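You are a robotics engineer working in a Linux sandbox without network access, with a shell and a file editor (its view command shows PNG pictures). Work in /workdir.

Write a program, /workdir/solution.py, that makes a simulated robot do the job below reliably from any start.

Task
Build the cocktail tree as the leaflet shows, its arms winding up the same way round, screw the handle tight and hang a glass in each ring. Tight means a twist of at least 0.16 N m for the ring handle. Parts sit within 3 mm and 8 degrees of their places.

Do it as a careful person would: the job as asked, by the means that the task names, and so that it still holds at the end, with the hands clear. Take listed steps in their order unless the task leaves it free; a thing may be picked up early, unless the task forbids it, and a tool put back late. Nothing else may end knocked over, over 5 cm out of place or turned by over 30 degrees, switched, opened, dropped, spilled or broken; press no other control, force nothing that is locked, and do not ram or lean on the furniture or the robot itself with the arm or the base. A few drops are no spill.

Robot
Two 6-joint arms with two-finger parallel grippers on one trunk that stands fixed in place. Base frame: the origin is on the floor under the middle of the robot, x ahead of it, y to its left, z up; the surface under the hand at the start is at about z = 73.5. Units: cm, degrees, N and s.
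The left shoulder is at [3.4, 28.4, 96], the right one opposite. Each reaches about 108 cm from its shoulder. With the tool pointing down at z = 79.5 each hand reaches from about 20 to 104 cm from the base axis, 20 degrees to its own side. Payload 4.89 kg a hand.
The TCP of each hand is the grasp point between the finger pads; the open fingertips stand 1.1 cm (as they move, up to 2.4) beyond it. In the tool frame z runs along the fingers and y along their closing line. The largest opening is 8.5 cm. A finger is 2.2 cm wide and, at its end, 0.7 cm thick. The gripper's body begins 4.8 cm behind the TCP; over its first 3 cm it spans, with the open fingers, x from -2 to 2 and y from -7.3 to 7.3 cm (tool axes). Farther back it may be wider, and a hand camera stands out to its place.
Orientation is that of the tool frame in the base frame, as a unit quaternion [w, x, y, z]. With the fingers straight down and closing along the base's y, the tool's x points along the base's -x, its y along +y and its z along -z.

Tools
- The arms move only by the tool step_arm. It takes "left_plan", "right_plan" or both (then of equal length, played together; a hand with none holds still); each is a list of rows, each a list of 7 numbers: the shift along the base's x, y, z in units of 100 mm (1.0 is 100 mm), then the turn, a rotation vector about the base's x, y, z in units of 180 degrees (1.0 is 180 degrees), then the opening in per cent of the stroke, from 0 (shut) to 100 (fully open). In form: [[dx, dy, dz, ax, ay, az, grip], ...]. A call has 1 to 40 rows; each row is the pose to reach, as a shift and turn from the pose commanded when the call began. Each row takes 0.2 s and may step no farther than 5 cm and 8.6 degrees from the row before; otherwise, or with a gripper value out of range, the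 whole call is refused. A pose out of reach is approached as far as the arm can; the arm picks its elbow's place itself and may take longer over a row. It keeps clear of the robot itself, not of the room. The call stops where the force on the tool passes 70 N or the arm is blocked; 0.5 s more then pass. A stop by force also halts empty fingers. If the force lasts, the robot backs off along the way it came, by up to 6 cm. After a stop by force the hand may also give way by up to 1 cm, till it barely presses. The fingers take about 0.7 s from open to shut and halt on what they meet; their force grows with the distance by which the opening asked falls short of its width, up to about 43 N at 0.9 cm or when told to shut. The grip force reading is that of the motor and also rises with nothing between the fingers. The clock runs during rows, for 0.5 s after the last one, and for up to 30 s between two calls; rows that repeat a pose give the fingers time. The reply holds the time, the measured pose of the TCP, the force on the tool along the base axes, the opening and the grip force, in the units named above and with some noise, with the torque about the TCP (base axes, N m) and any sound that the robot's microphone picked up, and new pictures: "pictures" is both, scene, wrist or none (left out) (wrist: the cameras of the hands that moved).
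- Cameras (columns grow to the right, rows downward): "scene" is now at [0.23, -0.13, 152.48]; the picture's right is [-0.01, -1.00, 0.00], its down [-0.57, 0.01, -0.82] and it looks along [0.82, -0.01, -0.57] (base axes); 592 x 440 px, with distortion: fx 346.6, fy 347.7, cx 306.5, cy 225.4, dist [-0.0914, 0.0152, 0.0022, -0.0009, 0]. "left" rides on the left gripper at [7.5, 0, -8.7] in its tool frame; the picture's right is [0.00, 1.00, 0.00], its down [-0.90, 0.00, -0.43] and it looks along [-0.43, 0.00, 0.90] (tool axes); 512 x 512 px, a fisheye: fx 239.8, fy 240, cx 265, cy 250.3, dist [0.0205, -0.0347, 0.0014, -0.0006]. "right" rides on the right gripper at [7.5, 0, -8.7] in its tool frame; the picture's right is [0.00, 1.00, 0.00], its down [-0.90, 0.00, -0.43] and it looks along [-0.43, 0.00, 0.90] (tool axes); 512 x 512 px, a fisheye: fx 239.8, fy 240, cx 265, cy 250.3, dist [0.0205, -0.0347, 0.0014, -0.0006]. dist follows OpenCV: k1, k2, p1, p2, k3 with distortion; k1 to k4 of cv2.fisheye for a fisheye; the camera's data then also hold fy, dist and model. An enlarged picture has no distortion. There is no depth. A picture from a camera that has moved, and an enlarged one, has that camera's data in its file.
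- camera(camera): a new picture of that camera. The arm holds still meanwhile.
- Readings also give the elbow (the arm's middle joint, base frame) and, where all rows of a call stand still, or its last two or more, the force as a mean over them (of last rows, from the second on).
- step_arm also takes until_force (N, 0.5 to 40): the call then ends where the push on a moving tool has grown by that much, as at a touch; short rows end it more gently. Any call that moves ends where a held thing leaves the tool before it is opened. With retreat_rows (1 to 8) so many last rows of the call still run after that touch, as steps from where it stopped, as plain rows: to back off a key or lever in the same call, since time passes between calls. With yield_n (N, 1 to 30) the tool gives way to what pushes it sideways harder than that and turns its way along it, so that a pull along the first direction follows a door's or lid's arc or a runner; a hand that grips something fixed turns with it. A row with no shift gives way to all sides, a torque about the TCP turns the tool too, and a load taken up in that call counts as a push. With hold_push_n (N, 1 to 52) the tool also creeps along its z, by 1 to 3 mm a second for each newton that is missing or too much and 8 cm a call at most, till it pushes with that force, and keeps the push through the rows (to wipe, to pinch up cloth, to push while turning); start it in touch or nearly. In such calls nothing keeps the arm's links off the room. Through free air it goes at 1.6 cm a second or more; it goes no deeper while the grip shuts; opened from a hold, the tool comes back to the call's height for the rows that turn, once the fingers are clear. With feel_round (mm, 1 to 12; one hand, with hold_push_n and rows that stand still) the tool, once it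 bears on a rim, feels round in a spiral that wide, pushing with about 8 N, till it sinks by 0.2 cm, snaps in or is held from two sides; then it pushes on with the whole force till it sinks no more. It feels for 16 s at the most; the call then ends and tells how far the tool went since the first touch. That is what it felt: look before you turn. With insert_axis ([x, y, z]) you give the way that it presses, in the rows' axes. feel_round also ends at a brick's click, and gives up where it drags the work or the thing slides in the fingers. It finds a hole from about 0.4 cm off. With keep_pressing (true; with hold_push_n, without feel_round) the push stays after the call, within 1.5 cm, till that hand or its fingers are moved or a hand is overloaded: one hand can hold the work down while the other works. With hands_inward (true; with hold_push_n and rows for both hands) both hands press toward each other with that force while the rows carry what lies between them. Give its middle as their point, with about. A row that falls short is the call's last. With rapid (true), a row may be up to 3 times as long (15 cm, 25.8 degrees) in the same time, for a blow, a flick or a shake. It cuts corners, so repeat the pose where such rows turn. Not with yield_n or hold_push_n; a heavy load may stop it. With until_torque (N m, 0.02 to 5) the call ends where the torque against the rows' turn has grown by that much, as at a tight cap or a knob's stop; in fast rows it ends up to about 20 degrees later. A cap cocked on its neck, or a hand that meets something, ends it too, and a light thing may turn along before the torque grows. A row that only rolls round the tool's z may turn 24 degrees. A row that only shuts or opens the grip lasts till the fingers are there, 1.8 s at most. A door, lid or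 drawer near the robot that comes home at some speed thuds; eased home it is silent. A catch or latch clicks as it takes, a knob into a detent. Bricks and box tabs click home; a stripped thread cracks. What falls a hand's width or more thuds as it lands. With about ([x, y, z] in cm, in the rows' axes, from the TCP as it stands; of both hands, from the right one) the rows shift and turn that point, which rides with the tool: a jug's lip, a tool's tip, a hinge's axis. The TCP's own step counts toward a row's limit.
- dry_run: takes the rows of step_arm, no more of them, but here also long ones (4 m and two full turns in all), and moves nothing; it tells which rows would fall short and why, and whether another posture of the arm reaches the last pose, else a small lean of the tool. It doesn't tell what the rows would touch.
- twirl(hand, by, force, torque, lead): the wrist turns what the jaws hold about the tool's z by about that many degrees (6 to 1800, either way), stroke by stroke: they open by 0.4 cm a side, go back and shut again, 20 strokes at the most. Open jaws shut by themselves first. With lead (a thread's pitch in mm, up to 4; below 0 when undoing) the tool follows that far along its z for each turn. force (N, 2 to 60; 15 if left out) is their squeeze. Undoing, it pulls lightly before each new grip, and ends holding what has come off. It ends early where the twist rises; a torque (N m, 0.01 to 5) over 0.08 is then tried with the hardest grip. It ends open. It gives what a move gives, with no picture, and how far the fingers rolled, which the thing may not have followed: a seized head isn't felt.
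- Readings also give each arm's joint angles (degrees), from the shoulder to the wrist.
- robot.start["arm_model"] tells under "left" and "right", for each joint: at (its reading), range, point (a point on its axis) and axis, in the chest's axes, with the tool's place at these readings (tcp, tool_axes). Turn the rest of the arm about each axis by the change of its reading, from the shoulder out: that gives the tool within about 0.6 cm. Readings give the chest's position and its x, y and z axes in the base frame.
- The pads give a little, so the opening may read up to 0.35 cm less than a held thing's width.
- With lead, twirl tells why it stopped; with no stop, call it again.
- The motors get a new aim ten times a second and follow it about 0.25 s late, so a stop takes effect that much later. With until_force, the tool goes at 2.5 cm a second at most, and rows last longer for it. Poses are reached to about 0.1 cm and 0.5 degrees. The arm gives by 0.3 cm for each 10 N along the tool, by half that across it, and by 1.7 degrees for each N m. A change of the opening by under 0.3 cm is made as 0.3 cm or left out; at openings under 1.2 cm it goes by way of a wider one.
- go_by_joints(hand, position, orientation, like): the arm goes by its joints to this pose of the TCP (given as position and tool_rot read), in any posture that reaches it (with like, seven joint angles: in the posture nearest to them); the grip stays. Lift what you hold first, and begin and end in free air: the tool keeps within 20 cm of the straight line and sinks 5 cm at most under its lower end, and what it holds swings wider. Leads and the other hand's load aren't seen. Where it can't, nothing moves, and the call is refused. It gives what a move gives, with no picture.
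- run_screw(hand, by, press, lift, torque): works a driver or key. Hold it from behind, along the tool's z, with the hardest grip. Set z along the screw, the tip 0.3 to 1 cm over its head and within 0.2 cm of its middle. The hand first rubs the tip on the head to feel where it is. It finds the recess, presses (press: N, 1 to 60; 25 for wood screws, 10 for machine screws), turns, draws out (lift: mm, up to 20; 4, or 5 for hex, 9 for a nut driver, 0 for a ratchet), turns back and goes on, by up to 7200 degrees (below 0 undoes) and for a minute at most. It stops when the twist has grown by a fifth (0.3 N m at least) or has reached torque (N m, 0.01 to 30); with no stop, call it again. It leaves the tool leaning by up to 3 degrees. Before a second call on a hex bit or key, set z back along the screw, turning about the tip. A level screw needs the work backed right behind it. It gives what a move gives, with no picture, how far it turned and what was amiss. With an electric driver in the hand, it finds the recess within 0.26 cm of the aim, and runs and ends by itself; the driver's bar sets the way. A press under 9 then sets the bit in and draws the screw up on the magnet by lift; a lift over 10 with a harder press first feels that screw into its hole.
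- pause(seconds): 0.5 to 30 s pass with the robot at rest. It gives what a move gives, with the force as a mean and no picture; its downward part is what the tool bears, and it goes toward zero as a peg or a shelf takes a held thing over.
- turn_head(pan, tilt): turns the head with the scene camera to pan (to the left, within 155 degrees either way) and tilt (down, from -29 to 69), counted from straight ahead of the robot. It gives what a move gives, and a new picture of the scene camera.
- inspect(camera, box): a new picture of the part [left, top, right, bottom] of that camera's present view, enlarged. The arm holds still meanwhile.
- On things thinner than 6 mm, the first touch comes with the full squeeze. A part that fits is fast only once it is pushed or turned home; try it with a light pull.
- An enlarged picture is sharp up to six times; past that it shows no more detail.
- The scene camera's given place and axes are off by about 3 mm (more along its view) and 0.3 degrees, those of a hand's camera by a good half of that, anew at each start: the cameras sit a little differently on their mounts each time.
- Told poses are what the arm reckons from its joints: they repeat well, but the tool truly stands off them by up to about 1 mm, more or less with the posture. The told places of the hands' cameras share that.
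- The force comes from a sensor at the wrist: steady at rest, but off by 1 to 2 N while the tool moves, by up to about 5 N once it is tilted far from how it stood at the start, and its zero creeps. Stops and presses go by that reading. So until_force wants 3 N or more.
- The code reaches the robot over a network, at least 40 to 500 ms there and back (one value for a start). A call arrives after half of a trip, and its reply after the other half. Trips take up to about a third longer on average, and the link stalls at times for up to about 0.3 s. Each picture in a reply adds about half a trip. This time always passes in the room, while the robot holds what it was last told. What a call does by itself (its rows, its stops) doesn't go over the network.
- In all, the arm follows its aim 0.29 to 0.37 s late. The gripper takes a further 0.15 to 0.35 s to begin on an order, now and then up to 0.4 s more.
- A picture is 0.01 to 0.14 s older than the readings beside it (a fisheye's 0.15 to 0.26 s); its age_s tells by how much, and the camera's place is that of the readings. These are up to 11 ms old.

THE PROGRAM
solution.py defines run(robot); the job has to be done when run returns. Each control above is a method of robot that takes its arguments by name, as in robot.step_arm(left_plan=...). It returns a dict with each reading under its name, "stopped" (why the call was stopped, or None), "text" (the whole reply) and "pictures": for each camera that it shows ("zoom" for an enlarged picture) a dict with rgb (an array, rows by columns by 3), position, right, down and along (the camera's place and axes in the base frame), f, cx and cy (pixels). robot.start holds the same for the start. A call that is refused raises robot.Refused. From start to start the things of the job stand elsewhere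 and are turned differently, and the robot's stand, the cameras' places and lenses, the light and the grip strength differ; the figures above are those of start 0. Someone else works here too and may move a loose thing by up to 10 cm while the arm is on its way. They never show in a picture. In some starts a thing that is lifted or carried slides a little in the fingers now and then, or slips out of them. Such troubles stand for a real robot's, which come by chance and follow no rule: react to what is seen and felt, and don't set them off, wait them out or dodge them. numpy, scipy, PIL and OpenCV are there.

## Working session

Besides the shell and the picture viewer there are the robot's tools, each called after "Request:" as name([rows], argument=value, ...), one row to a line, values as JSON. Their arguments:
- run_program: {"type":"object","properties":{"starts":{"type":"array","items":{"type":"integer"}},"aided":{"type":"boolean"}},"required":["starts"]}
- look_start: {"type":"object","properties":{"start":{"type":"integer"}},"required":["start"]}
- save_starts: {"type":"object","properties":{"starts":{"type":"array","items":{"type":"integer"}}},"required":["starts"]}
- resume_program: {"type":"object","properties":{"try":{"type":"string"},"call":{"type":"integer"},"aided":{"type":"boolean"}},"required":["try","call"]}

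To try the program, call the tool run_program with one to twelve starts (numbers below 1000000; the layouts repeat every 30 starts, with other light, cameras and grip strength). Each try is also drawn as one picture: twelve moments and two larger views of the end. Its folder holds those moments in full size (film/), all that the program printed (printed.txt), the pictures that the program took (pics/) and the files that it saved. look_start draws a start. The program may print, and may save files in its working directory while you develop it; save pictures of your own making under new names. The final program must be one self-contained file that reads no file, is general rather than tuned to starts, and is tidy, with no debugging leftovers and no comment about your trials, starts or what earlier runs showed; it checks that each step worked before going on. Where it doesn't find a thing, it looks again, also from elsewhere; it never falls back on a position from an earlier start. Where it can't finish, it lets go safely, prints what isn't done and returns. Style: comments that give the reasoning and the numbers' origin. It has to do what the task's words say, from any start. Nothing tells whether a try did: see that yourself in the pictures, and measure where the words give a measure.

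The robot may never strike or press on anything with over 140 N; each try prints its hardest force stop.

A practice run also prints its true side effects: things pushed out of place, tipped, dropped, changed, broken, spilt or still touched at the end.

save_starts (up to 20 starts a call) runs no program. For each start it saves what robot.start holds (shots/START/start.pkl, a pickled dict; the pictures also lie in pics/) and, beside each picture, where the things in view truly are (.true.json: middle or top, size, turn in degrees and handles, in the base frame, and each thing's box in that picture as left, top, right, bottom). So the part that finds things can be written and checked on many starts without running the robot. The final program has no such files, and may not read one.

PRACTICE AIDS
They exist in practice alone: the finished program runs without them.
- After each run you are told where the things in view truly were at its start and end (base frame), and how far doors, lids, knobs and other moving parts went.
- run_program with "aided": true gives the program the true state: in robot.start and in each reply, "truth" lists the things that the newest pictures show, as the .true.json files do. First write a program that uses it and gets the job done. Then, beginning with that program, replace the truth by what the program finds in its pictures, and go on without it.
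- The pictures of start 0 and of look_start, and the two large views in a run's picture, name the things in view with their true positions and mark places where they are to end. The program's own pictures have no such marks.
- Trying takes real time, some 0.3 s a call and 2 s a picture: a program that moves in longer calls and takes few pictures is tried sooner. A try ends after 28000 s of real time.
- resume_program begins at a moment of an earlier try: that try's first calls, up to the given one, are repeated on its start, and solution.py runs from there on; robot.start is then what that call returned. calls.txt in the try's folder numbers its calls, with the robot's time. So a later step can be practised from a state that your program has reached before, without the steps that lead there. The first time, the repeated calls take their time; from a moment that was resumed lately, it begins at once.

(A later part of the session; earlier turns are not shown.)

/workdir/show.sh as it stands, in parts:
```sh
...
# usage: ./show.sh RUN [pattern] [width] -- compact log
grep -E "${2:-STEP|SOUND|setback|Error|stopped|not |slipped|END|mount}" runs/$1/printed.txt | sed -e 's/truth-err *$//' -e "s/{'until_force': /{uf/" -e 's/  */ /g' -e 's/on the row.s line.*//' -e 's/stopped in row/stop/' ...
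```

Request:
run_program(starts=[37,38,39,40,41,42,43,44])

```text
start 37: the program ran to its end; ended at 924 s after 463 calls; force stops 0; side effects: none; picture: runs/028_start37/film.png
truly, at the start (base frame, cm): long sleeve middle [90.3, -4.5, 78.1], turned -90.0 degrees; ring arm middle [90.8, 27.2, 75.4], turned 90.0 degrees; cordial glass middle [90.8, -18.0, 79.4], turned -90.0 degrees; short spacer middle [82.8, -4.0, 74.9], turned -90.0 degrees; ring arm middle [81.8, 27.2, 75.4], turned 90.0 degrees; cordial glass middle [90.8, -28.0, 79.4], turned -90.0 degrees; short spacer middle [75.8, -4.0, 74.9], turned -90.0 degrees; ring arm middle [72.8, 27.2, 75.4], turned 90.0 degrees; cordial glass middle [81.3, -18.5, 79.4], turned -90.0 degrees; short spacer middle [75.8, -10.5, 74.9], turned -90.0 degrees; ring arm middle [87.8, 42.2, 75.4], turned 90.0 degrees; cordial glass middle [81.3, -28.5, 79.4], turned -90.0 degrees; short spacer middle [82.8, -10.5, 74.9], turned -90.0 degrees; ring arm middle [78.8, 42.2, 75.4], turned 90.0 degrees; cordial glass middle [72.3, -23.0, 79.4], turned -90.0 degrees; top collar middle [90.3, -11.0, 74.8], turned -90.0 degrees
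truly, at the end (base frame, cm): long sleeve middle [83.6, 10.7, 80.8], turned -85.0 degrees; ring arm middle [87.3, 7.8, 91.4], turned -38.0 degrees; cordial glass middle [80.7, 2.7, 85.9], turned -71.0 degrees; short spacer middle [83.5, 10.8, 87.1], turned -80.0 degrees; ring arm middle [78.9, 11.0, 85.5], turned 178.0 degrees; cordial glass middle [75.0, 11.1, 83.0], turned -47.0 degrees; short spacer middle [83.7, 10.8, 93.1], turned -75.0 degrees; ring arm middle [82.3, 15.3, 97.4], turned 106.0 degrees; cordial glass middle [90.2, 5.5, 88.8], turned -65.0 degrees; short spacer middle [83.6, 10.8, 90.1], turned -67.0 degrees; ring arm middle [82.0, 6.3, 88.5], turned -109.0 degrees; cordial glass middle [81.2, 19.0, 94.6], turned 103.0 degrees; short spacer middle [83.6, 10.7, 96.1], turned -79.0 degrees; ring arm middle [87.5, 13.4, 94.4], turned 34.0 degrees; cordial glass middle [90.7, 15.5, 91.8], turned -60.0 degrees; top collar middle [83.6, 10.8, 99.1], turned 36.0 degrees
. 0.] held [81.36 19.1  98.56] err 
  c457 SEE ring [81.21 19.07 96.52] yaw 177.3 tilt 0.0 score 0.50 moved [-0.16  0.11 -0.03] -0.0 truth-err 
  c458 l [ 81.1   19.05 108.67 -36.    14.92] n1  e[0.04 0.04 0.04] F[ 1.3 -0.3  0.2] T[ 0.04  0.21 -0.01] w5.24/33 
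  c459 l [ 81.1   19.05  99.62 -36.    14.92] n12 {'until_force': 4.0} e[0.02 0.   0.06] F[1.5 1.4 2.9] T[0.08 0.25 0.01] w5.24/32 
  c460 l [ 81.1   19.05  99.62 -36.    14.92] n2  e[ 0.02  0.   -0.03] F[1.1 0.  1.2] T[0.01 0.19 0.01] w7.64/0 
  c461 l [ 79.88  19.98 106.03 -36.    14.92] n3  e[-0.05 -0.02 -0.01] F[ 0.9 -0.1  1. ] T[ 0.02  0.15 -0.01] w7.64/0 
  c462 SEE glass [81.13 19.13 89.6 ] yaw 0.0 tilt 1.0 score 0.69 moved [-0.08  0.06 -0.37] 0.0 truth-err 
STEP 23 clear_hands   [call 462, clock 921, real 1416]
  c463 l [ 48.    56.01 104.    -0.     0.  ] n14  e[ 0.02  0.   -0.08] F[0.4 0.1 0.8] T[0.01 0.05 0.02] w7.64/0 
the tree is built, its handle is tight and all five glasses hang
END calls 463 clock 924 real 1418

start 38: the program ran to its end; ended at 778 s after 362 calls; force stops 0; side effects: none; picture: runs/028_start38/film.png
truly, at the start (base frame, cm): long sleeve middle [90.3, -4.5, 78.1], turned -90.0 degrees; ring arm middle [90.8, 27.2, 75.4], turned 90.0 degrees; cordial glass middle [90.8, -18.0, 79.4], turned -90.0 degrees; short spacer middle [82.8, -4.0, 74.9], turned -90.0 degrees; ring arm middle [81.8, 27.2, 75.4], turned 90.0 degrees; cordial glass middle [90.8, -28.0, 79.4], turned -90.0 degrees; short spacer middle [75.8, -4.0, 74.9], turned -90.0 degrees; ring arm middle [72.8, 27.2, 75.4], turned 90.0 degrees; cordial glass middle [81.3, -18.5, 79.4], turned -90.0 degrees; short spacer middle [75.8, -10.5, 74.9], turned -90.0 degrees; ring arm middle [87.8, 42.2, 75.4], turned 90.0 degrees; cordial glass middle [81.3, -28.5, 79.4], turned -90.0 degrees; short spacer middle [82.8, -10.5, 74.9], turned -90.0 degrees; ring arm middle [78.8, 42.2, 75.4], turned 90.0 degrees; cordial glass middle [72.3, -23.0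, 79.4], turned -90.0 degrees; top collar middle [90.3, -11.0, 74.8], turned -90.0 degrees
truly, at the end (base frame, cm): long sleeve middle [83.7, 10.6, 80.8], turned -79.0 degrees; ring arm middle [87.6, 7.8, 91.4], turned -37.0 degrees; cordial glass middle [81.1, 2.4, 85.9], turned -78.0 degrees; short spacer middle [83.7, 10.6, 87.1], turned -83.0 degrees; ring arm middle [79.0, 10.6, 85.5], turned -180.0 degrees; cordial glass middle [75.1, 10.6, 83.0], turned -29.0 degrees; short spacer middle [83.8, 10.6, 96.1], turned -84.0 degrees; ring arm middle [82.3, 15.1, 97.4], turned 107.0 degrees; cordial glass middle [90.7, 15.5, 91.8], turned -96.0 degrees; short spacer middle [83.8, 10.6, 93.1], turned -59.0 degrees; ring arm middle [82.3, 6.1, 88.5], turned -108.0 degrees; cordial glass middle [90.6, 5.5, 88.8], turned 37.0 degrees; short spacer middle [83.7, 10.6, 90.1], turned -78.0 degrees; ring arm middle [87.6, 13.3, 94.5], turned 35.0 degrees; cordial glass middle [81.2, 18.8, 94.6], turned -60.0 degrees; top collar middle [83.8, 10.6, 99.1], turned 24.0 degrees
8.72 98.42] err 
  c356 SEE ring [81.   18.79 96.5 ] yaw -179.9 tilt 0.0 score 0.45 moved [-0.    0.02  0.05] -0.0 truth-err 
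  c357 l [ 81.03  18.86 108.69 -60.    14.95] n1  e[-0.01  0.02 -0.03] F[-0.8 -1.  -0.9] T[ 0.09 -0.11  0.01] w5.13/18 
  c358 l [ 81.03  18.86  99.64 -60.    14.95] n12 {'until_force': 4.0} e[0.04 0.03 0.05] F[0.1 0.2 0.6] T[ 0.02 -0.03  0.02] w5.13/18 
  c359 l [ 81.03  18.86  99.64 -60.    14.95] n2  e[ 0.04  0.03 -0.04] F[-0.5 -0.8 -0.2] T[ 0.07 -0.04  0.02] w7.60/0 
  c360 l [ 80.24  20.21 106.03 -60.    14.95] n3  e[-0.05 -0.04  0.02] F[-0.5 -0.4 -0.4] T[ 0.   -0.05  0.  ] w7.60/0 
  c361 SEE glass [80.99 18.82 89.59] yaw 0.0 tilt 0.4 score 0.75 moved [-0.01  0.03 -0.37] 0.0 truth-err 
STEP 23 clear_hands   [call 361, clock 774, real 1166]
  c362 l [ 48.    56.   104.01  -0.     0.  ] n14  e[-0.01 -0.09 -0.06] F[-0.2 -0.5 -0.9] T[ 0.06 -0.02 -0.01] w7.60/0 
the tree is built, its handle is tight and all five glasses hang
END calls 362 clock 778 real 1169

start 39: the program ran to its end; ended at 1031 s after 485 calls; force stops 0; side effects: none; picture: runs/028_start39/film.png
truly, at the start (base frame, cm): long sleeve middle [90.3, -4.5, 78.1], turned -90.0 degrees; ring arm middle [90.8, 27.2, 75.4], turned 90.0 degrees; cordial glass middle [90.8, -18.0, 79.4], turned -90.0 degrees; short spacer middle [82.8, -4.0, 74.9], turned -90.0 degrees; ring arm middle [81.8, 27.2, 75.4], turned 90.0 degrees; cordial glass middle [90.8, -28.0, 79.4], turned -90.0 degrees; short spacer middle [75.8, -4.0, 74.9], turned -90.0 degrees; ring arm middle [72.8, 27.2, 75.4], turned 90.0 degrees; cordial glass middle [81.3, -18.5, 79.4], turned -90.0 degrees; short spacer middle [75.8, -10.5, 74.9], turned -90.0 degrees; ring arm middle [87.8, 42.2, 75.4], turned 90.0 degrees; cordial glass middle [81.3, -28.5, 79.4], turned -90.0 degrees; short spacer middle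 [82.8, -10.5, 74.9], turned -90.0 degrees; ring arm middle [78.8, 42.2, 75.4], turned 90.0 degrees; cordial glass middle [72.3, -23.0, 79.4], turned -90.0 degrees; top collar middle [90.3, -11.0, 74.8], turned -90.0 degrees
truly, at the end (base frame, cm): long sleeve middle [83.4, 10.5, 80.8], turned -82.0 degrees; ring arm middle [87.0, 7.5, 91.5], turned -40.0 degrees; cordial glass middle [90.8, -18.0, 79.4], turned -90.0 degrees; short spacer middle [83.4, 10.5, 87.0], turned -85.0 degrees; ring arm middle [78.7, 10.7, 85.5], turned 178.0 degrees; cordial glass middle [90.8, -28.0, 79.4], turned -90.0 degrees; short spacer middle [83.4, 10.5, 93.1], turned -84.0 degrees; ring arm middle [82.1, 15.1, 97.4], turned 106.0 degrees; cordial glass middle [81.3, -18.5, 79.4], turned -90.0 degrees; short spacer middle [83.5, 10.5, 90.0], turned -70.0 degrees; ring arm middle [81.6, 6.1, 88.5], turned -112.0 degrees; cordial glass middle [81.3, -28.5, 79.4], turned -90.0 degrees; short spacer middle [83.4, 10.4, 96.1], turned -82.0 degrees; ring arm middle [87.3, 13.1, 94.4], turned 34.0 degrees; cordial glass middle [72.3, -23.0, 79.4], turned -90.0 degrees; top collar middle [83.4, 10.6, 99.0], turned -35.0 degrees
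56.   103.99   0.     0.  ] n14  e[0.02 0.   0.04] F[-0.6  0.2 -0.6] T[-0.03 -0.09  0.01] w5.81/0 
not seen: ring handle
  c466 STOCK 45.3s kept 5 (min 0.50) new: 
  c470 l [ 71.23  30.33 112.37  -0.    15.  ] n11  e[ 0.01  0.01 -0.04] F[-0.8 -0.6  0.4] T[ 0.08 -0.1   0.01] w4.85/0 
  c477 l [ 48.    56.   103.99  -0.     0.  ] n11  e[ 0.    0.01 -0.03] F[ 0.  -0.2  1.8] T[0.03 0.   0.  ] w4.85/0 
  c478 r [ 71.23 -13.67 112.37  -0.    15.  ] n14  e[ 0.05 -0.01  0.01] F[-1.3  0.3  0.1] T[-0.04 -0.17 -0.03] w5.81/0 
  c485 r [ 48.   -56.   103.99   0.     0.  ] n14  e[-0.04 -0.01 -0.01] F[-0.3 -0.3  0.1] T[ 0.05 -0.03  0.01] w5.81/0 
not seen: ring handle
  c485 STOCK 54.4s kept 5 (min 0.50) new: 
setback: there is no ring handle that a hand can bring to its place
STEP 17 clear_hands   [call 485, clock 1031, real 1668]
not done: start the handle; tighten the handle; hang a glass; hang a glass; hang a glass; hang a glass; hang a glass; clear the hands
END calls 485 clock 1031 real 1668

start 40: the program ran to its end; ended at 793 s after 362 calls; force stops 0; side effects: none; picture: runs/028_start40/film.png
truly, at the start (base frame, cm): long sleeve middle [90.3, -4.5, 78.1], turned -90.0 degrees; ring arm middle [90.8, 27.2, 75.4], turned 90.0 degrees; cordial glass middle [90.8, -18.0, 79.4], turned -90.0 degrees; short spacer middle [82.8, -4.0, 74.9], turned -90.0 degrees; ring arm middle [81.8, 27.2, 75.4], turned 90.0 degrees; cordial glass middle [90.8, -28.0, 79.4], turned -90.0 degrees; short spacer middle [75.8, -4.0, 74.9], turned -90.0 degrees; ring arm middle [72.8, 27.2, 75.4], turned 90.0 degrees; cordial glass middle [81.3, -18.5, 79.4], turned -90.0 degrees; short spacer middle [75.8, -10.5, 74.9], turned -90.0 degrees; ring arm middle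 [87.8, 42.2, 75.4], turned 90.0 degrees; cordial glass middle [81.3, -28.5, 79.4], turned -90.0 degrees; short spacer middle [82.8, -10.5, 74.9], turned -90.0 degrees; ring arm middle [78.8, 42.2, 75.4], turned 90.0 degrees; cordial glass middle [72.3, -23.0, 79.4], turned -90.0 degrees; top collar middle [90.3, -11.0, 74.8], turned -90.0 degrees
truly, at the end (base frame, cm): long sleeve middle [83.7, 10.7, 80.8], turned -80.0 degrees; ring arm middle [87.5, 7.8, 91.4], turned -38.0 degrees; cordial glass middle [80.9, 2.6, 85.9], turned -72.0 degrees; short spacer middle [83.7, 10.7, 87.1], turned -81.0 degrees; ring arm middle [79.0, 10.7, 85.5], turned 179.0 degrees; cordial glass middle [75.1, 10.9, 83.0], turned -30.0 degrees; short spacer middle [83.8, 10.7, 96.1], turned -86.0 degrees; ring arm middle [82.4, 15.2, 97.4], turned 107.0 degrees; cordial glass middle [90.8, 15.5, 91.8], turned -103.0 degrees; short spacer middle [83.8, 10.6, 93.1], turned -61.0 degrees; ring arm middle [82.2, 6.2, 88.5], turned -109.0 degrees; cordial glass middle [90.4, 5.5, 88.8], turned 36.0 degrees; short spacer middle [83.8, 10.7, 90.1], turned -72.0 degrees; ring arm middle [87.6, 13.3, 94.5], turned 34.0 degrees; cordial glass middle [81.3, 18.9, 94.6], turned -60.0 degrees; top collar middle [83.7, 10.7, 99.1], turned 21.0 degrees
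d [-0.23 -0.05 -0.09] -0.0 truth-err 
  c357 l [ 81.08  18.97 108.83 -36.    14.95] n1  e[-0.01 -0.05  0.03] F[-0.8 -0.3 -1.2] T[ 0.03 -0.1   0.  ] w5.36/24 
  c358 l [ 81.08  18.97  99.78 -36.    14.95] n12 {'until_force': 4.0} e[0.04 0.02 0.08] F[-0.6 -0.1 -0.3] T[ 0.12 -0.09  0.02] w5.36/24 stopped in row 12 (left hand): FORCE;  on the row's line, as far along as the tool got
  c359 l [ 81.12  18.99  99.86 -36.04  14.68] n2  e[0.   0.01 0.01] F[-0.5 -0.2 -0.6] T[ 0.03 -0.07 -0.02] w7.56/0 
  c360 l [ 79.86  19.93 106.25 -36.04  14.68] n3  e[-0.07 -0.04 -0.01] F[-0.3 -0.1 -0.7] T[ 0.   -0.06 -0.03] w7.60/0 
  c361 SEE glass [81.12 18.92 89.53] yaw -0.0 tilt 0.2 score 0.71 moved [ 0.06  0.01 -0.42] -0.0 truth-err 
STEP 23 clear_hands   [call 361, clock 788, real 1207]
  c362 l [ 48.01  55.98 104.    -0.     0.  ] n14  e[-0.02 -0.03 -0.06] F[-0.4 -0.5 -0.6] T[ 0.08 -0.05 -0.01] w7.60/0 
the tree is built, its handle is tight and all five glasses hang
END calls 362 clock 793 real 1209

start 41: the program ran to its end; ended at 761 s after 376 calls; force stops 0; side effects: none; picture: runs/028_start41/film.png
truly, at the start (base frame, cm): long sleeve middle [90.3, -4.5, 78.1], turned -90.0 degrees; ring arm middle [90.8, 27.2, 75.4], turned 90.0 degrees; cordial glass middle [90.8, -18.0, 79.4], turned -90.0 degrees; short spacer middle [82.8, -4.0, 74.9], turned -90.0 degrees; ring arm middle [81.8, 27.2, 75.4], turned 90.0 degrees; cordial glass middle [90.8, -28.0, 79.4], turned -90.0 degrees; short spacer middle [75.8, -4.0, 74.9], turned -90.0 degrees; ring arm middle [72.8, 27.2, 75.4], turned 90.0 degrees; cordial glass middle [81.3, -18.5, 79.4], turned -90.0 degrees; short spacer middle [75.8, -10.5, 74.9], turned -90.0 degrees; ring arm middle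 [87.8, 42.2, 75.4], turned 90.0 degrees; cordial glass middle [81.3, -28.5, 79.4], turned -90.0 degrees; short spacer middle [82.8, -10.5, 74.9], turned -90.0 degrees; ring arm middle [78.8, 42.2, 75.4], turned 90.0 degrees; cordial glass middle [72.3, -23.0, 79.4], turned -90.0 degrees; top collar middle [90.3, -11.0, 74.8], turned -90.0 degrees
truly, at the end (base frame, cm): long sleeve middle [83.4, 10.6, 80.8], turned -80.0 degrees; ring arm middle [87.1, 7.8, 91.4], turned -38.0 degrees; cordial glass middle [80.6, 2.5, 85.9], turned -77.0 degrees; short spacer middle [83.4, 10.7, 90.1], turned -116.0 degrees; ring arm middle [78.7, 10.8, 85.5], turned 178.0 degrees; cordial glass middle [74.8, 11.0, 83.0], turned -29.0 degrees; short spacer middle [83.4, 10.6, 93.1], turned -86.0 degrees; ring arm middle [82.1, 15.2, 97.4], turned 106.0 degrees; cordial glass middle [90.4, 15.4, 91.8], turned -102.0 degrees; short spacer middle [83.4, 10.7, 87.1], turned -79.0 degrees; ring arm middle [81.9, 6.2, 88.5], turned -109.0 degrees; cordial glass middle [90.1, 5.5, 88.8], turned 38.0 degrees; short spacer middle [83.4, 10.6, 96.1], turned -79.0 degrees; ring arm middle [87.3, 13.3, 94.5], turned 34.0 degrees; cordial glass middle [81.0, 18.9, 94.6], turned -60.0 degrees; top collar middle [83.4, 10.7, 99.1], turned 28.0 degrees
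d [80.91 18.82 98.67] err 
  c370 SEE ring [80.88 19.02 96.69] yaw 179.2 tilt 0.0 score 0.49 moved [-0.11  0.22  0.07] -0.0 truth-err 
  c371 l [ 80.9   19.03 108.79 -60.    15.03] n1  e[ 0.04  0.04 -0.02] F[ 0.4 -0.1 -0.4] T[0.   0.08 0.  ] w5.11/18 
  c372 l [ 80.9   19.03  99.74 -60.    15.03] n12 {'until_force': 4.0} e[0.02 0.   0.1 ] F[0.7 0.  1.3] T[-0.07  0.05  0.01] w5.11/17 
  c373 l [ 80.9   19.03  99.74 -60.    15.03] n2  e[-0.01  0.01 -0.  ] F[ 0.5 -0.2  0.6] T[0.04 0.1  0.  ] w7.60/0 
  c374 l [ 80.11  20.38 106.14 -60.    15.03] n3  e[ 0.01 -0.03  0.03] F[ 0.7 -0.1 -0.1] T[ 0.01  0.11 -0.02] w7.60/0 
  c375 SEE glass [80.88 19.13 89.75] yaw 0.0 tilt 0.5 score 0.73 moved [ 0.    0.11 -0.39] 0.0 truth-err 
STEP 23 clear_hands   [call 375, clock 758, real 1151]
  c376 l [ 48.    56.01 103.99  -0.     0.  ] n14  e[ 0.01 -0.01  0.01] F[ 0.6 -0.9  0.7] T[0.12 0.09 0.  ] w7.60/0 
the tree is built, its handle is tight and all five glasses hang
END calls 376 clock 761 real 1154

start 42: the program ran to its end; ended at 904 s after 368 calls; force stops 0; side effects: none; picture: runs/028_start42/film.png
truly, at the start (base frame, cm): long sleeve middle [90.3, -4.5, 78.1], turned -90.0 degrees; ring arm middle [90.8, 27.2, 75.4], turned 90.0 degrees; cordial glass middle [90.8, -18.0, 79.4], turned -90.0 degrees; short spacer middle [82.8, -4.0, 74.9], turned -90.0 degrees; ring arm middle [81.8, 27.2, 75.4], turned 90.0 degrees; cordial glass middle [90.8, -28.0, 79.4], turned -90.0 degrees; short spacer middle [75.8, -4.0, 74.9], turned -90.0 degrees; ring arm middle [72.8, 27.2, 75.4], turned 90.0 degrees; cordial glass middle [81.3, -18.5, 79.4], turned -90.0 degrees; short spacer middle [75.8, -10.5, 74.9], turned -90.0 degrees; ring arm middle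 [87.8, 42.2, 75.4], turned 90.0 degrees; cordial glass middle [81.3, -28.5, 79.4], turned -90.0 degrees; short spacer middle [82.8, -10.5, 74.9], turned -90.0 degrees; ring arm middle [78.8, 42.2, 75.4], turned 90.0 degrees; cordial glass middle [72.3, -23.0, 79.4], turned -90.0 degrees; top collar middle [90.3, -11.0, 74.8], turned -90.0 degrees
truly, at the end (base frame, cm): long sleeve middle [83.5, 10.9, 80.8], turned -81.0 degrees; ring arm middle [87.2, 7.9, 91.4], turned -39.0 degrees; cordial glass middle [80.5, 2.8, 85.9], turned -65.0 degrees; short spacer middle [83.4, 10.9, 87.1], turned -84.0 degrees; ring arm middle [78.8, 11.1, 85.5], turned 177.0 degrees; cordial glass middle [74.9, 11.3, 83.0], turned -59.0 degrees; short spacer middle [83.5, 10.9, 96.1], turned -86.0 degrees; ring arm middle [82.2, 15.5, 97.4], turned 105.0 degrees; cordial glass middle [90.6, 15.6, 91.8], turned -83.0 degrees; short spacer middle [83.5, 10.9, 93.1], turned -62.0 degrees; ring arm middle [81.9, 6.5, 88.5], turned -110.0 degrees; cordial glass middle [90.1, 5.5, 88.8], turned 37.0 degrees; short spacer middle [83.5, 10.9, 90.1], turned -81.0 degrees; ring arm middle [87.4, 13.5, 94.5], turned 33.0 degrees; cordial glass middle [81.2, 19.2, 94.6], turned -61.0 degrees; top collar middle [83.5, 10.9, 99.1], turned 15.0 degrees
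d [81.12 19.1  98.59] err 
  c362 SEE ring [81.2  19.31 96.58] yaw 179.6 tilt 0.0 score 0.52 moved [0.12 0.28 0.01] -0.0 truth-err 
  c363 l [ 81.14  19.34 108.72 -60.    15.11] n1  e[ 0.02 -0.03  0.02] F[ 0.4 -0.4  0.7] T[0.08 0.05 0.01] w5.12/31 
  c364 l [ 81.14  19.34  99.67 -60.    15.11] n12 {'until_force': 4.0} e[-0.05 -0.    0.07] F[ 1.6 -2.2  2.4] T[0.03 0.   0.03] w5.12/31 
  c365 l [ 81.14  19.34  99.67 -60.    15.11] n2  e[-0.06 -0.01 -0.05] F[0.5 0.3 1.4] T[ 0.01  0.08 -0.01] w7.64/0 
  c366 l [ 80.34  20.74 106.05 -60.    15.11] n3  e[-0.02 -0.    0.06] F[0.4 0.3 1.2] T[ 0.01  0.06 -0.02] w7.64/0 
  c367 SEE glass [81.24 19.34 89.62] yaw 0.0 tilt 0.4 score 0.72 moved [ 0.04  0.02 -0.41] 0.0 truth-err 
STEP 23 clear_hands   [call 367, clock 900, real 1318]
  c368 l [ 47.99  55.99 104.    -0.     0.  ] n14  e[-0.02  0.    0.03] F[-0.4  0.8  1.4] T[-0.11 -0.09  0.  ] w7.64/0 
the tree is built, its handle is tight and all five glasses hang
END calls 368 clock 904 real 1321

start 43: the program ran to its end; ended at 881 s after 416 calls; force stops 0; side effects: none; picture: runs/028_start43/film.png
truly, at the start (base frame, cm): long sleeve middle [90.3, -4.5, 78.1], turned -90.0 degrees; ring arm middle [90.8, 27.2, 75.4], turned 90.0 degrees; cordial glass middle [90.8, -18.0, 79.4], turned -90.0 degrees; short spacer middle [82.8, -4.0, 74.9], turned -90.0 degrees; ring arm middle [81.8, 27.2, 75.4], turned 90.0 degrees; cordial glass middle [90.8, -28.0, 79.4], turned -90.0 degrees; short spacer middle [75.8, -4.0, 74.9], turned -90.0 degrees; ring arm middle [72.8, 27.2, 75.4], turned 90.0 degrees; cordial glass middle [81.3, -18.5, 79.4], turned -90.0 degrees; short spacer middle [75.8, -10.5, 74.9], turned -90.0 degrees; ring arm middle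 [87.8, 42.2, 75.4], turned 90.0 degrees; cordial glass middle [81.3, -28.5, 79.4], turned -90.0 degrees; short spacer middle [82.8, -10.5, 74.9], turned -90.0 degrees; ring arm middle [78.8, 42.2, 75.4], turned 90.0 degrees; cordial glass middle [72.3, -23.0, 79.4], turned -90.0 degrees; top collar middle [90.3, -11.0, 74.8], turned -90.0 degrees
truly, at the end (base frame, cm): long sleeve middle [83.4, 10.5, 80.8], turned -81.0 degrees; ring arm middle [87.2, 7.7, 91.4], turned -37.0 degrees; cordial glass middle [80.7, 2.4, 85.9], turned -78.0 degrees; short spacer middle [83.3, 10.5, 87.1], turned -83.0 degrees; ring arm middle [78.7, 10.6, 85.5], turned 180.0 degrees; cordial glass middle [74.8, 10.6, 83.0], turned -46.0 degrees; short spacer middle [83.4, 10.5, 90.1], turned -90.0 degrees; ring arm middle [82.0, 15.0, 97.4], turned 107.0 degrees; cordial glass middle [90.4, 15.5, 91.8], turned -115.0 degrees; short spacer middle [83.4, 10.6, 96.1], turned 37.0 degrees; ring arm middle [81.9, 6.0, 88.5], turned -108.0 degrees; cordial glass middle [90.2, 5.4, 88.8], turned 43.0 degrees; short spacer middle [83.4, 10.4, 93.1], turned -81.0 degrees; ring arm middle [87.2, 13.3, 94.5], turned 35.0 degrees; cordial glass middle [80.9, 18.7, 94.7], turned -156.0 degrees; top collar middle [83.4, 10.5, 99.1], turned -22.0 degrees
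52 98.49] err 
  c410 SEE ring [80.67 18.7  96.6 ] yaw -179.4 tilt 0.0 score 0.49 moved [0.12 0.14 0.02] -0.0 truth-err 
  c411 l [ 80.68  18.83 108.84 -84.    14.62] n1  e[-0.04 -0.01 -0.03] F[-0.9  0.1 -1.5] T[-0.04 -0.15 -0.01] w5.12/23 
  c412 l [ 80.68  18.83  99.79 -84.    14.62] n12 {'until_force': 4.0} e[ 0.04 -0.07  0.04] F[ 1.  -0.1 -0.2] T[-0.12  0.02 -0.03] w5.12/23 
  c413 l [ 80.68  18.83  99.79 -84.    14.62] n2  e[0.03 0.05 0.05] F[ 0.1  0.5 -0.7] T[-0.09 -0.01 -0.03] w7.68/0 
  c414 l [ 80.52  20.35 106.2  -84.    14.62] n3  e[-0.02  0.04 -0.06] F[ 0.   0.1 -1.2] T[-0.05 -0.02 -0.04] w7.68/0 
  c415 SEE glass [80.84 18.62 89.6 ] yaw -0.0 tilt 0.8 score 0.71 moved [ 0.17 -0.08 -0.46] -0.0 truth-err 
STEP 23 clear_hands   [call 415, clock 877, real 1372]
  c416 l [ 48.01  55.98 104.    -0.     0.  ] n16  e[-0.05 -0.01 -0.03] F[-0.9  0.1 -1. ] T[ 0.   -0.15 -0.01] w7.68/0 
the tree is built, its handle is tight and all five glasses hang
END calls 416 clock 881 real 1375

start 44: the program ran to its end; ended at 991 s after 473 calls; force stops 0; side effects: none; picture: runs/028_start44/film.png
truly, at the start (base frame, cm): long sleeve middle [90.3, -4.5, 78.1], turned -90.0 degrees; ring arm middle [90.8, 27.2, 75.4], turned 90.0 degrees; cordial glass middle [90.8, -18.0, 79.4], turned -90.0 degrees; short spacer middle [82.8, -4.0, 74.9], turned -90.0 degrees; ring arm middle [81.8, 27.2, 75.4], turned 90.0 degrees; cordial glass middle [90.8, -28.0, 79.4], turned -90.0 degrees; short spacer middle [75.8, -4.0, 74.9], turned -90.0 degrees; ring arm middle [72.8, 27.2, 75.4], turned 90.0 degrees; cordial glass middle [81.3, -18.5, 79.4], turned -90.0 degrees; short spacer middle [75.8, -10.5, 74.9], turned -90.0 degrees; ring arm middle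 [87.8, 42.2, 75.4], turned 90.0 degrees; cordial glass middle [81.3, -28.5, 79.4], turned -90.0 degrees; short spacer middle [82.8, -10.5, 74.9], turned -90.0 degrees; ring arm middle [78.8, 42.2, 75.4], turned 90.0 degrees; cordial glass middle [72.3, -23.0, 79.4], turned -90.0 degrees; top collar middle [90.3, -11.0, 74.8], turned -90.0 degrees
truly, at the end (base frame, cm): long sleeve middle [83.4, 11.1, 80.8], turned 134.0 degrees; ring arm middle [78.7, 11.3, 91.5], turned 177.0 degrees; cordial glass middle [90.8, -18.0, 79.4], turned -90.0 degrees; short spacer middle [83.4, 11.1, 87.0], turned 132.0 degrees; ring arm middle [87.4, 13.6, 85.5], turned 33.0 degrees; cordial glass middle [90.8, -28.0, 79.4], turned -90.0 degrees; short spacer middle [83.3, 11.1, 96.0], turned 137.0 degrees; ring arm middle [87.1, 8.1, 97.4], turned -39.0 degrees; cordial glass middle [81.3, -18.5, 79.4], turned -90.0 degrees; short spacer middle [83.4, 11.0, 93.0], turned 157.0 degrees; ring arm middle [82.2, 15.6, 88.5], turned 105.0 degrees; cordial glass middle [81.3, -28.5, 79.4], turned -90.0 degrees; short spacer middle [83.5, 11.1, 90.0], turned 134.0 degrees; ring arm middle [81.8, 6.6, 94.5], turned -110.0 degrees; cordial glass middle [72.3, -23.0, 79.4], turned -90.0 degrees; top collar middle [83.5, 11.1, 99.0], turned -141.0 degrees
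 -56.01 104.01   0.     0.  ] n14  e[-0.01  0.02  0.01] F[ 0.2  0.3 -0.4] T[-0.09  0.03 -0.01] w5.88/0 
not seen: ring handle
  c454 STOCK 48.6s kept 5 (min 0.56) new: 
  c458 l [ 71.18  30.58 112.39  -0.    15.  ] n11  e[-0.04  0.   -0.03] F[ 0.1  0.1 -1.5] T[-0.02 -0.02 -0.02] w4.75/0 
  c465 l [ 47.98  55.99 104.01  -0.     0.  ] n11  e[-0.03 -0.03 -0.01] F[-0.3 -0.9 -0.9] T[ 0.14 -0.03  0.01] w4.75/0 
  c466 r [ 71.18 -13.42 112.39  -0.    15.  ] n14  e[0.01 0.01 0.  ] F[ 0.6 -0.8 -0.6] T[0.09 0.05 0.04] w5.88/0 
  c473 r [ 47.98 -56.01 104.01   0.     0.  ] n14  e[-0.02  0.02  0.  ] F[-0.1  0.3  0. ] T[-0.06  0.01  0.  ] w5.88/0 
not seen: ring handle
  c473 STOCK 57.4s kept 5 (min 0.57) new: 
setback: there is no ring handle that a hand can bring to its place
STEP 17 clear_hands   [call 473, clock 991, real 1615]
not done: start the handle; tighten the handle; hang a glass; hang a glass; hang a glass; hang a glass; hang a glass; clear the hands
END calls 473 clock 991 real 1615
```

```bash
cd /workdir && for s in 37 38 40 41 42 43; do echo "== $s"; grep -E "SOUND|setback|Error|not seen|slipped|UPSET|new: [a-zA-Z]" runs/028_start$s/printed.txt | grep -v "kept 0" | cut -c1-150; done; for s in 39 44; do echo "== $s"; grep -E "SOUND|setback|Error|slipped|UPSET|new: [a-zA-Z]" runs/028_start$s/printed.txt | grep -v "kept 0" | uniq | cut -c1-150| head -5;  sed -n '/STEP 16/,/not seen/p' runs/028_start$s/printed.txt | sed -e "s/{'until_force': /{uf/" -e 's/  */ /g' -e 's/on the row.s line.*//' -e 's/truth-err//' | cut -c1-165 | head -48; done
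```

```text
== 37
setback: the right hand was stopped: stopped in row 7 (right hand): the held thing left the tool; the commanded pose is now the measured one
the long sleeve has slipped out of the fingers
setback: the left hand was stopped: stopped in row 6 (left hand): the held thing left the tool; the commanded pose is now the measured one
the ring handle has slipped out of the fingers
setback: the fingers missed the glass
  c363 STOCK 15.1s kept 2 (min 0.63) new: Fgla(75.3,-27.1,25|0.53)
setback: the right hand was stopped: stopped in row 11 (right hand): the held thing left the tool; the commanded pose is now the measured one
the glass has slipped out of the fingers
== 38
== 40
== 41
setback: the short spacer is not where it was
  c26 STOCK 3.8s kept 16 (min 0.55) new: spa(81.6,0.7,0|0.64)
== 42
== 43
setback: a finger met something beside the short spacer
  c136 STOCK 11.7s kept 11 (min 0.50) new: spa(77.0,-10.6,0|0.66) Fgla(75.8,-19.3,-75|0.55)
== 39
setback: the post is not where it was
the ring handle has slipped out of the fingers
setback: there is no ring handle that a hand can bring to its place
STEP 16 start_handle [call 249, clock 528, real 813]
 c251 r [ 48. -56. 103.99 0. 0. ] n30 e[0.01 0.02 0. ] F[-0.8 0.4 -0.3] T[-0.04 -0.11 0. ] w5.81/0 
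 c254 STOCK 2.3s kept 6 (min 0.49) new: 
 TAKE left ring handle [69.77 43.71 74.37] -> ring handle [83.65 10.49 99.32] lean 0 yaw 90->66 gap 3.0
 c255 l [69.77 43.71 85.64 90.4 0. ] n16 e[ 0. -0.04 -0.03] F[-0.1 0.3 1.1] T[-0.06 0. 0. ] w4.88/0 
 c256 SEE ring handle [69.81 43.38 74.37] yaw 89.8 tilt 0.0 score 0.70 moved [ 0.04 -0.33 0. ] -0.6  
 c257 l [69.81 43.38 83.64 89.77 0. ] n1 e[-0.01 -0.06 -0.03] F[0. 0.3 1.2] T[-0.05 0.01 0.02] w4.88/0 
 c258 l [69.81 43.38 77.29 89.77 0. ] n8 {uf4.0} e[ 0.02 -0.03 0.03] F[-0.4 0.3 1.4] T[-0.04 -0.06 0.01] w4.88/0 
 c259 l [69.81 43.38 77.29 89.77 0. ] n2 e[ 0.03 -0.03 0.04] F[0.6 0.2 1.3] T[-0.03 0.03 0. ] w2.61/24 
 c260 l [69.81 43.38 85.64 89.77 0. ] n11 e[-0.04 -0.03 0.03] F[-0.3 -0.1 -0.9] T[ 0. -0.04 -0.01] w2.61/23 
 c261 l [ 81.24 12.05 103.93 147.11 -0.08] n22 e[-0.05 0.03 -0.03] F[-0.3 0.4 -0.5] T[-0.07 -0.03 -0.01] w2.61/24 
 c262 SEE ring handle [ 81.1 12.01 101. ] yaw 148.1 tilt 0.4 score 0.85 moved [-0.05 -0.07 0.06] 0.5  
 LOAD ring handle shift [ 0.01 0.11 -0.07] turn [-0. -0. 0.05] held [ 81.1 11.99 101.01] err 
 c263 SEE post [83.54 10.48 74.37] yaw -180.0 tilt 0.0 score 0.67 moved [-0.1 -0.01 0. ] -0.0  
 c264 l [ 83.62 10.57 103.86 147.11 -0.08] n4 e[-0.02 -0.07 0.04] F[-0.9 -0.1 0.3] T[-0.02 -0.12 -0.01] w2.61/24 
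 c265 l [ 83.62 10.57 102.41 147.11 -0.08] n2 {uf5} e[ 0.02 -0.01 0.91] F[ 0.7 -1.6 -0.9] T[-0.07 -0.01 -0.01] w2.61/24 stopped in row 2 (left hand): FORCE; 
 c266 l [ 83.62 10.57 102.41 147.11 -0.08] n2 {uf5} e[ 0.03 -0.04 0.78] F[-0.8 0.3 -0.1] T[-0.01 -0.03 -0.04] w2.61/24 stopped in row 2 (left hand): FORCE; 
 c267 l [ 83.65 10.53 102.99 147.26 0.06] n1 e[-0.03 0. 0.37] F[ 0.4 -2.4 4.1] T[-0.11 -0.01 0. ] w2.61/24 
 c268 SCREW -135 -> [ 83.56 10.43 103.11 12.06 0.33] F[-0.7 1. -0.4] T[ 0. 0.04 -0.01] 
 c269 SCREW -135 -> [ 83.56 10.55 103.19 -122.77 0.1 ] F[ 0. 1. -0.5] T[-0.12 -0.03 0.01] 
 c270 l [ 83.56 10.55 103.54 -122.77 0.1 ] n1 e[ 0. -0.01 -0.02] F[-0.4 0.3 -0.4] T[-0.06 -0.05 0. ] w2.61/24 
 c272 l [ 83.62 10.57 103.86 147.11 -0.08] n42 e[-0. 0.02 -0.07] F[ 0.1 0.3 -0.1] T[-0.06 0.01 0.01] w2.61/24 
 c273 l [ 81.19 12.14 103.86 147.11 -0.08] n8 e[-0.09 0.08 -0. ] F[-0.3 -0.1 0.2] T[ 0.02 -0.05 0.01] w2.61/24 
 c274 SEE ring handle [ 81.06 12.1 100.94] yaw 146.2 tilt 0.1 score 0.83 moved [ 0.04 -0.04 -0.03] -0.8  
 LOAD ring handle shift [0.05 0.01 0.03] turn [-0. 0. 0.89] held [ 81.06 12.1 100.93] err 
 c275 SEE post [83.55 10.37 74.37] yaw -180.0 tilt 0.0 score 0.63 moved [ 0.01 -0.12 0. ] -0.0  
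 c276 l [ 83.6 10.49 103.9 147.11 -0.08] n4 e[-0.07 -0.02 0. ] F[-1. 0.3 -0.2] T[-0.04 -0.14 0. ] w2.61/24 
 c277 l [ 83.6 10.49 102.45 147.11 -0.08] n2 {uf5} e[ 0.04 -0.03 0.39] F[-0.7 0.3 -1.1] T[-0.05 -0.05 0.01] w2.61/24 stopped in row 2 (left hand): FORCE; 
 c278 l [ 83.64 10.46 102.64 147.37 -0.08] n1 e[0.01 0.02 0.19] F[-0.5 -2.3 2.6] T[ 0.06 -0.12 0.02] w2.61/24 
 c279 SCREW -135 -> [ 83.6 10.37 102.83 12.17 -0.16] F[-3.1 3.8 4.4] T[-0.13 -0.03 0.04] 
 c280 SCREW -135 -> [ 83.51 10.47 102.8 -122.62 -0.29] F[3.4 1.6 4. ] T[-0.04 -0.04 0.05] 
 c281 l [ 83.51 10.47 103.15 -122.62 -0.29] n1 e[-0.04 -0.03 -0.34] F[ 4. 0.5 -2.5] T[-0.13 -0.17 0.02] w2.61/24 
 c283 l [ 83.6 10.49 103.9 147.11 -0.08] n42 e[-0.13 0.04 0.83] F[-1. 0.2 22.5] T[-0.01 0.24 -0.06] w0.73/24 
 c284 l [ 81.16 12.06 103.9 147.11 -0.08] n8 e[ 0.31 -0.09 0.94] F[ 6.9 -1.6 38.6] T[-0.26 -0.05 -0.04] w0.79/23 
 c285 SEE ring handle [ 82. 11.64 102.42] yaw 143.9 tilt 1.2 score 0.52 moved [ 0.53 -0.17 0.5 ] -2.5  
 LOAD ring handle shift [ 0.53 -0.1 -0.49] turn [-0.05 -0.01 2.37] held [ 81.95 11.62 102.42] err 
 c286 SEE post [84.19 10.85 74.37] yaw -180.0 tilt 0.0 score 0.21 moved [ 0.64 0.48 -0. ] 0.0  
setback: the post is not where it was
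 c287 l [ 81.16 12.06 103.9 147.11 -0.08] n2 e[ 0.16 -0.04 0.94] F[10.2 -1.6 52.9] T[-0.63 -0.25 -0.02] w0.79/24 
the ring handle has slipped out of the fingers
 c288 l [ 81.16 12.06 103.9 147.11 -0.08] n2 e[-0.16 0.25 -1.91] F[ 7.7 1.9 22.9] T[ 0.34 -0.38 0.04] w6.73/10 
 c289 l [ 81.32 11.75 114.24 147.11 -0.08] n5 e[-0.22 -0.22 -1.22] F[-0.2 0.2 0.4] T[-0.03 -0.03 -0.01] w4.85/0 
 c290 l [ 48. 56. 103.99 -0. 0. ] n25 e[ 0.01 0.01 -0.07] F[-0.1 0.1 1. ] T[-0.03 -0.02 0. ] w4.85/0 
 c291 SEE tree [83.61 10.54 74.37] yaw 177.0 score 0.77 was [83.55 10.37 74.37] -180.0 7.0s
 c295 l [ 71.23 30.33 112.37 -0. 15. ] n11 e[-0.03 -0. -0.04] F[-0.7 -0.1 0. ] T[ 0. -0.08 0. ] w4.85/0 
 c302 l [ 48. 56. 103.99 -0. 0. ] n11 e[-0.06 0.04 -0.02] F[-0.2 -0.1 1.3] T[ 0.02 -0.02 0. ] w4.85/0 
 c303 r [ 71.23 -13.67 112.37 -0. 15. ] n14 e[-0.02 0.03 -0.03] F[-1.1 0.4 0.6] T[-0.06 -0.11 -0.01] w5.81/0 
 c310 r [ 48. -56. 103.99 0. 0. ] n14 e[-0.03 0. 0.04] F[-0.5 0.5 0.2] T[-0.06 -0.07 0. ] w5.81/0 
== 44
setback: the post is not where it was
the ring handle has slipped out of the fingers
setback: there is no ring handle that a hand can bring to its place
STEP 16 start_handle [call 250, clock 513, real 787]
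 c251 r [ 47.98 -56.01 104.01 0. 0. ] n22 e[-0.01 0.05 -0.04] F[ 0.2 -0.3 0.4] T[0.03 0.04 0.01] w5.88/0 
 c254 STOCK 2.7s kept 6 (min 0.57) new: 
 TAKE left ring handle [69.97 43.73 74.39] -> ring handle [83.57 10.83 99.34] lean 0 yaw 90->66 gap 3.0
 c255 l [69.97 43.73 85.66 90.2 0. ] n16 e[ 0.04 -0.01 -0.01] F[ 0.3 0. -0.6] T[-0.02 0.04 0. ] w4.88/0 
 c256 SEE ring handle [69.91 43.5 74.39] yaw 89.2 tilt 0.0 score 0.77 moved [-0.06 -0.24 0. ] -1.0  
 c257 l [69.91 43.5 83.66 89.22 0. ] n1 e[0.02 0. 0.03] F[-0.3 -0.1 -0.6] T[ 0. -0.04 0. ] w4.88/0 
 c258 l [69.91 43.5 77.31 89.22 0. ] n8 {uf4.0} e[0.08 0.03 0.01] F[-0.3 -0.1 -0.3] T[ 0.01 -0.05 0.01] w4.88/0 
 c259 l [69.91 43.5 77.31 89.22 0. ] n2 e[-0. 0.01 -0.03] F[-2.6 2.3 -0.6] T[0.05 0.07 0. ] w2.60/26 
 c260 l [69.91 43.5 85.66 89.22 0. ] n11 e[ 0.01 -0.01 -0.04] F[ 0.4 -0.1 -2.2] T[ 0. 0.06 -0.03] w2.60/25 
 c261 l [ 81.12 12.4 103.88 147.34 0.16] n22 e[-0.02 -0.02 -0.01] F[ 0.2 0.6 -2.3] T[-0.09 0.03 0. ] w2.60/26 
 c262 SEE ring handle [ 81.33 12.35 101.01] yaw 148.2 tilt 0.2 score 0.84 moved [ 0.2 -0.01 0.04] 0.8  
 LOAD ring handle shift [ 0.19 -0.11 -0.04] turn [ 0. -0. -0.8] held [ 81.34 12.35 101.02] err 
 c263 SEE post [83.65 10.74 74.39] yaw -179.7 tilt 0.0 score 0.76 moved [ 0.08 -0.08 -0. ] -0.0  
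 c264 l [ 83.42 10.76 103.84 147.34 0.16] n4 e[-0.02 -0.05 -0.08] F[ 0. -0.4 -2.2] T[0.03 0. 0.01] w2.60/26 
 c265 l [ 83.42 10.76 102.39 147.34 0.16] n2 {uf5} e[ 0.03 -0.07 0.48] F[-0.1 -0.6 -0.7] T[-0.02 -0.03 -0.01] w2.60/26 stopped in row 2 (left hand): FORCE; 
 c266 l [ 83.45 10.69 102.67 147.37 -0.14] n1 e[0. 0. 0.19] F[ 0.8 -3.3 3.1] T[-0.01 0.05 0.01] w2.60/26 
 c267 SCREW -135 -> [ 83.72 10.83 102.84 12.52 -0.04] F[-4.2 -2.7 3.9] T[0.01 0.17 0.04] 
 c268 SCREW -135 -> [ 83.65 10.62 102.8 -122.36 0.25] F[-2.3 3.1 0.5] T[0.03 0.19 0.03] 
 c269 l [ 83.65 10.62 103.15 -122.36 0.25] n1 e[ 0.03 -0.07 -0.34] F[-1.6 2.5 -4.7] T[0.02 0.02 0. ] w2.60/26 
 c271 l [ 83.42 10.76 103.84 147.34 0.16] n42 e[0.01 0.03 0.93] F[ 2.6 1.9 -2.5] T[ 0.05 -0.05 -0.05] w0.72/25 
 c272 l [ 80.98 12.33 103.84 147.34 0.16] n8 e[0.06 0.03 1.22] F[ 6.2 1. 20.3] T[ 0.17 0.28 -0.01] w0.72/26 
 c273 SEE ring handle [ 82.04 11.79 101.51] yaw 151.0 tilt 1.0 score 0.54 moved [ 0.76 -0.55 -0.7 ] 2.7  
 LOAD ring handle shift [0.92 0.06 0.75] turn [-0. -0.01 -2.86] held [ 82.02 11.8 101.46] err 
 c274 SEE post [83.46 10.15 74.39] yaw -179.7 tilt 0.0 score 0.30 moved [-0.19 -0.59 0. ] -0.0  
setback: the post is not where it was
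 c275 l [ 80.98 12.33 103.84 147.34 0.16] n2 e[0.11 0.04 1.11] F[ 8.2 0.5 39.5] T[0.32 0.16 0.02] w0.75/26 
the ring handle has slipped out of the fingers
 c276 l [ 80.98 12.33 103.84 147.34 0.16] n2 e[-0.29 -0.15 -2.81] F[-0.4 -0.4 -0.5] T[ 0.05 -0.05 0.01] w4.75/0 
 c277 l [ 81.28 12.3 114.19 147.34 0.16] n5 e[-0.05 0.04 0.07] F[ 0.2 -0.4 -0.5] T[0.05 0.03 0. ] w4.75/0 
 c278 l [ 47.98 55.99 104.01 -0. 0. ] n25 e[ 0.02 -0.01 0.07] F[ 0.4 0.3 -0.3] T[-0.05 0.05 0.01] w4.75/0 
 c279 SEE tree [83.57 11.23 74.39] yaw 147.8 score 0.50 was [83.65 10.74 74.39] -179.7 6.4s
 c283 l [ 71.18 30.58 112.39 -0. 15. ] n11 e[ 0.02 -0.01 0.03] F[ 0.7 -0.2 -1.4] T[0.03 0.06 0.01] w4.75/0 
 c290 l [ 47.98 55.99 104.01 -0. 0. ] n11 e[ 0.05 -0.01 0.06] F[ 0.4 -0.2 -0.8] T[0.01 0.06 0. ] w4.75/0 
 c291 r [ 71.18 -13.42 112.39 -0. 15. ] n14 e[ 0.08 0.06 -0.07] F[ 1.3 -0.3 -0.7] T[0.04 0.15 0.03] w5.88/0 
 c298 r [ 47.98 -56.01 104.01 0. 0. ] n14 e[-0.08 0.02 0. ] F[ 0.5 0.1 -0.3] T[-0.02 0.08 0.01] w5.88/0 
not seen: ring handle
```

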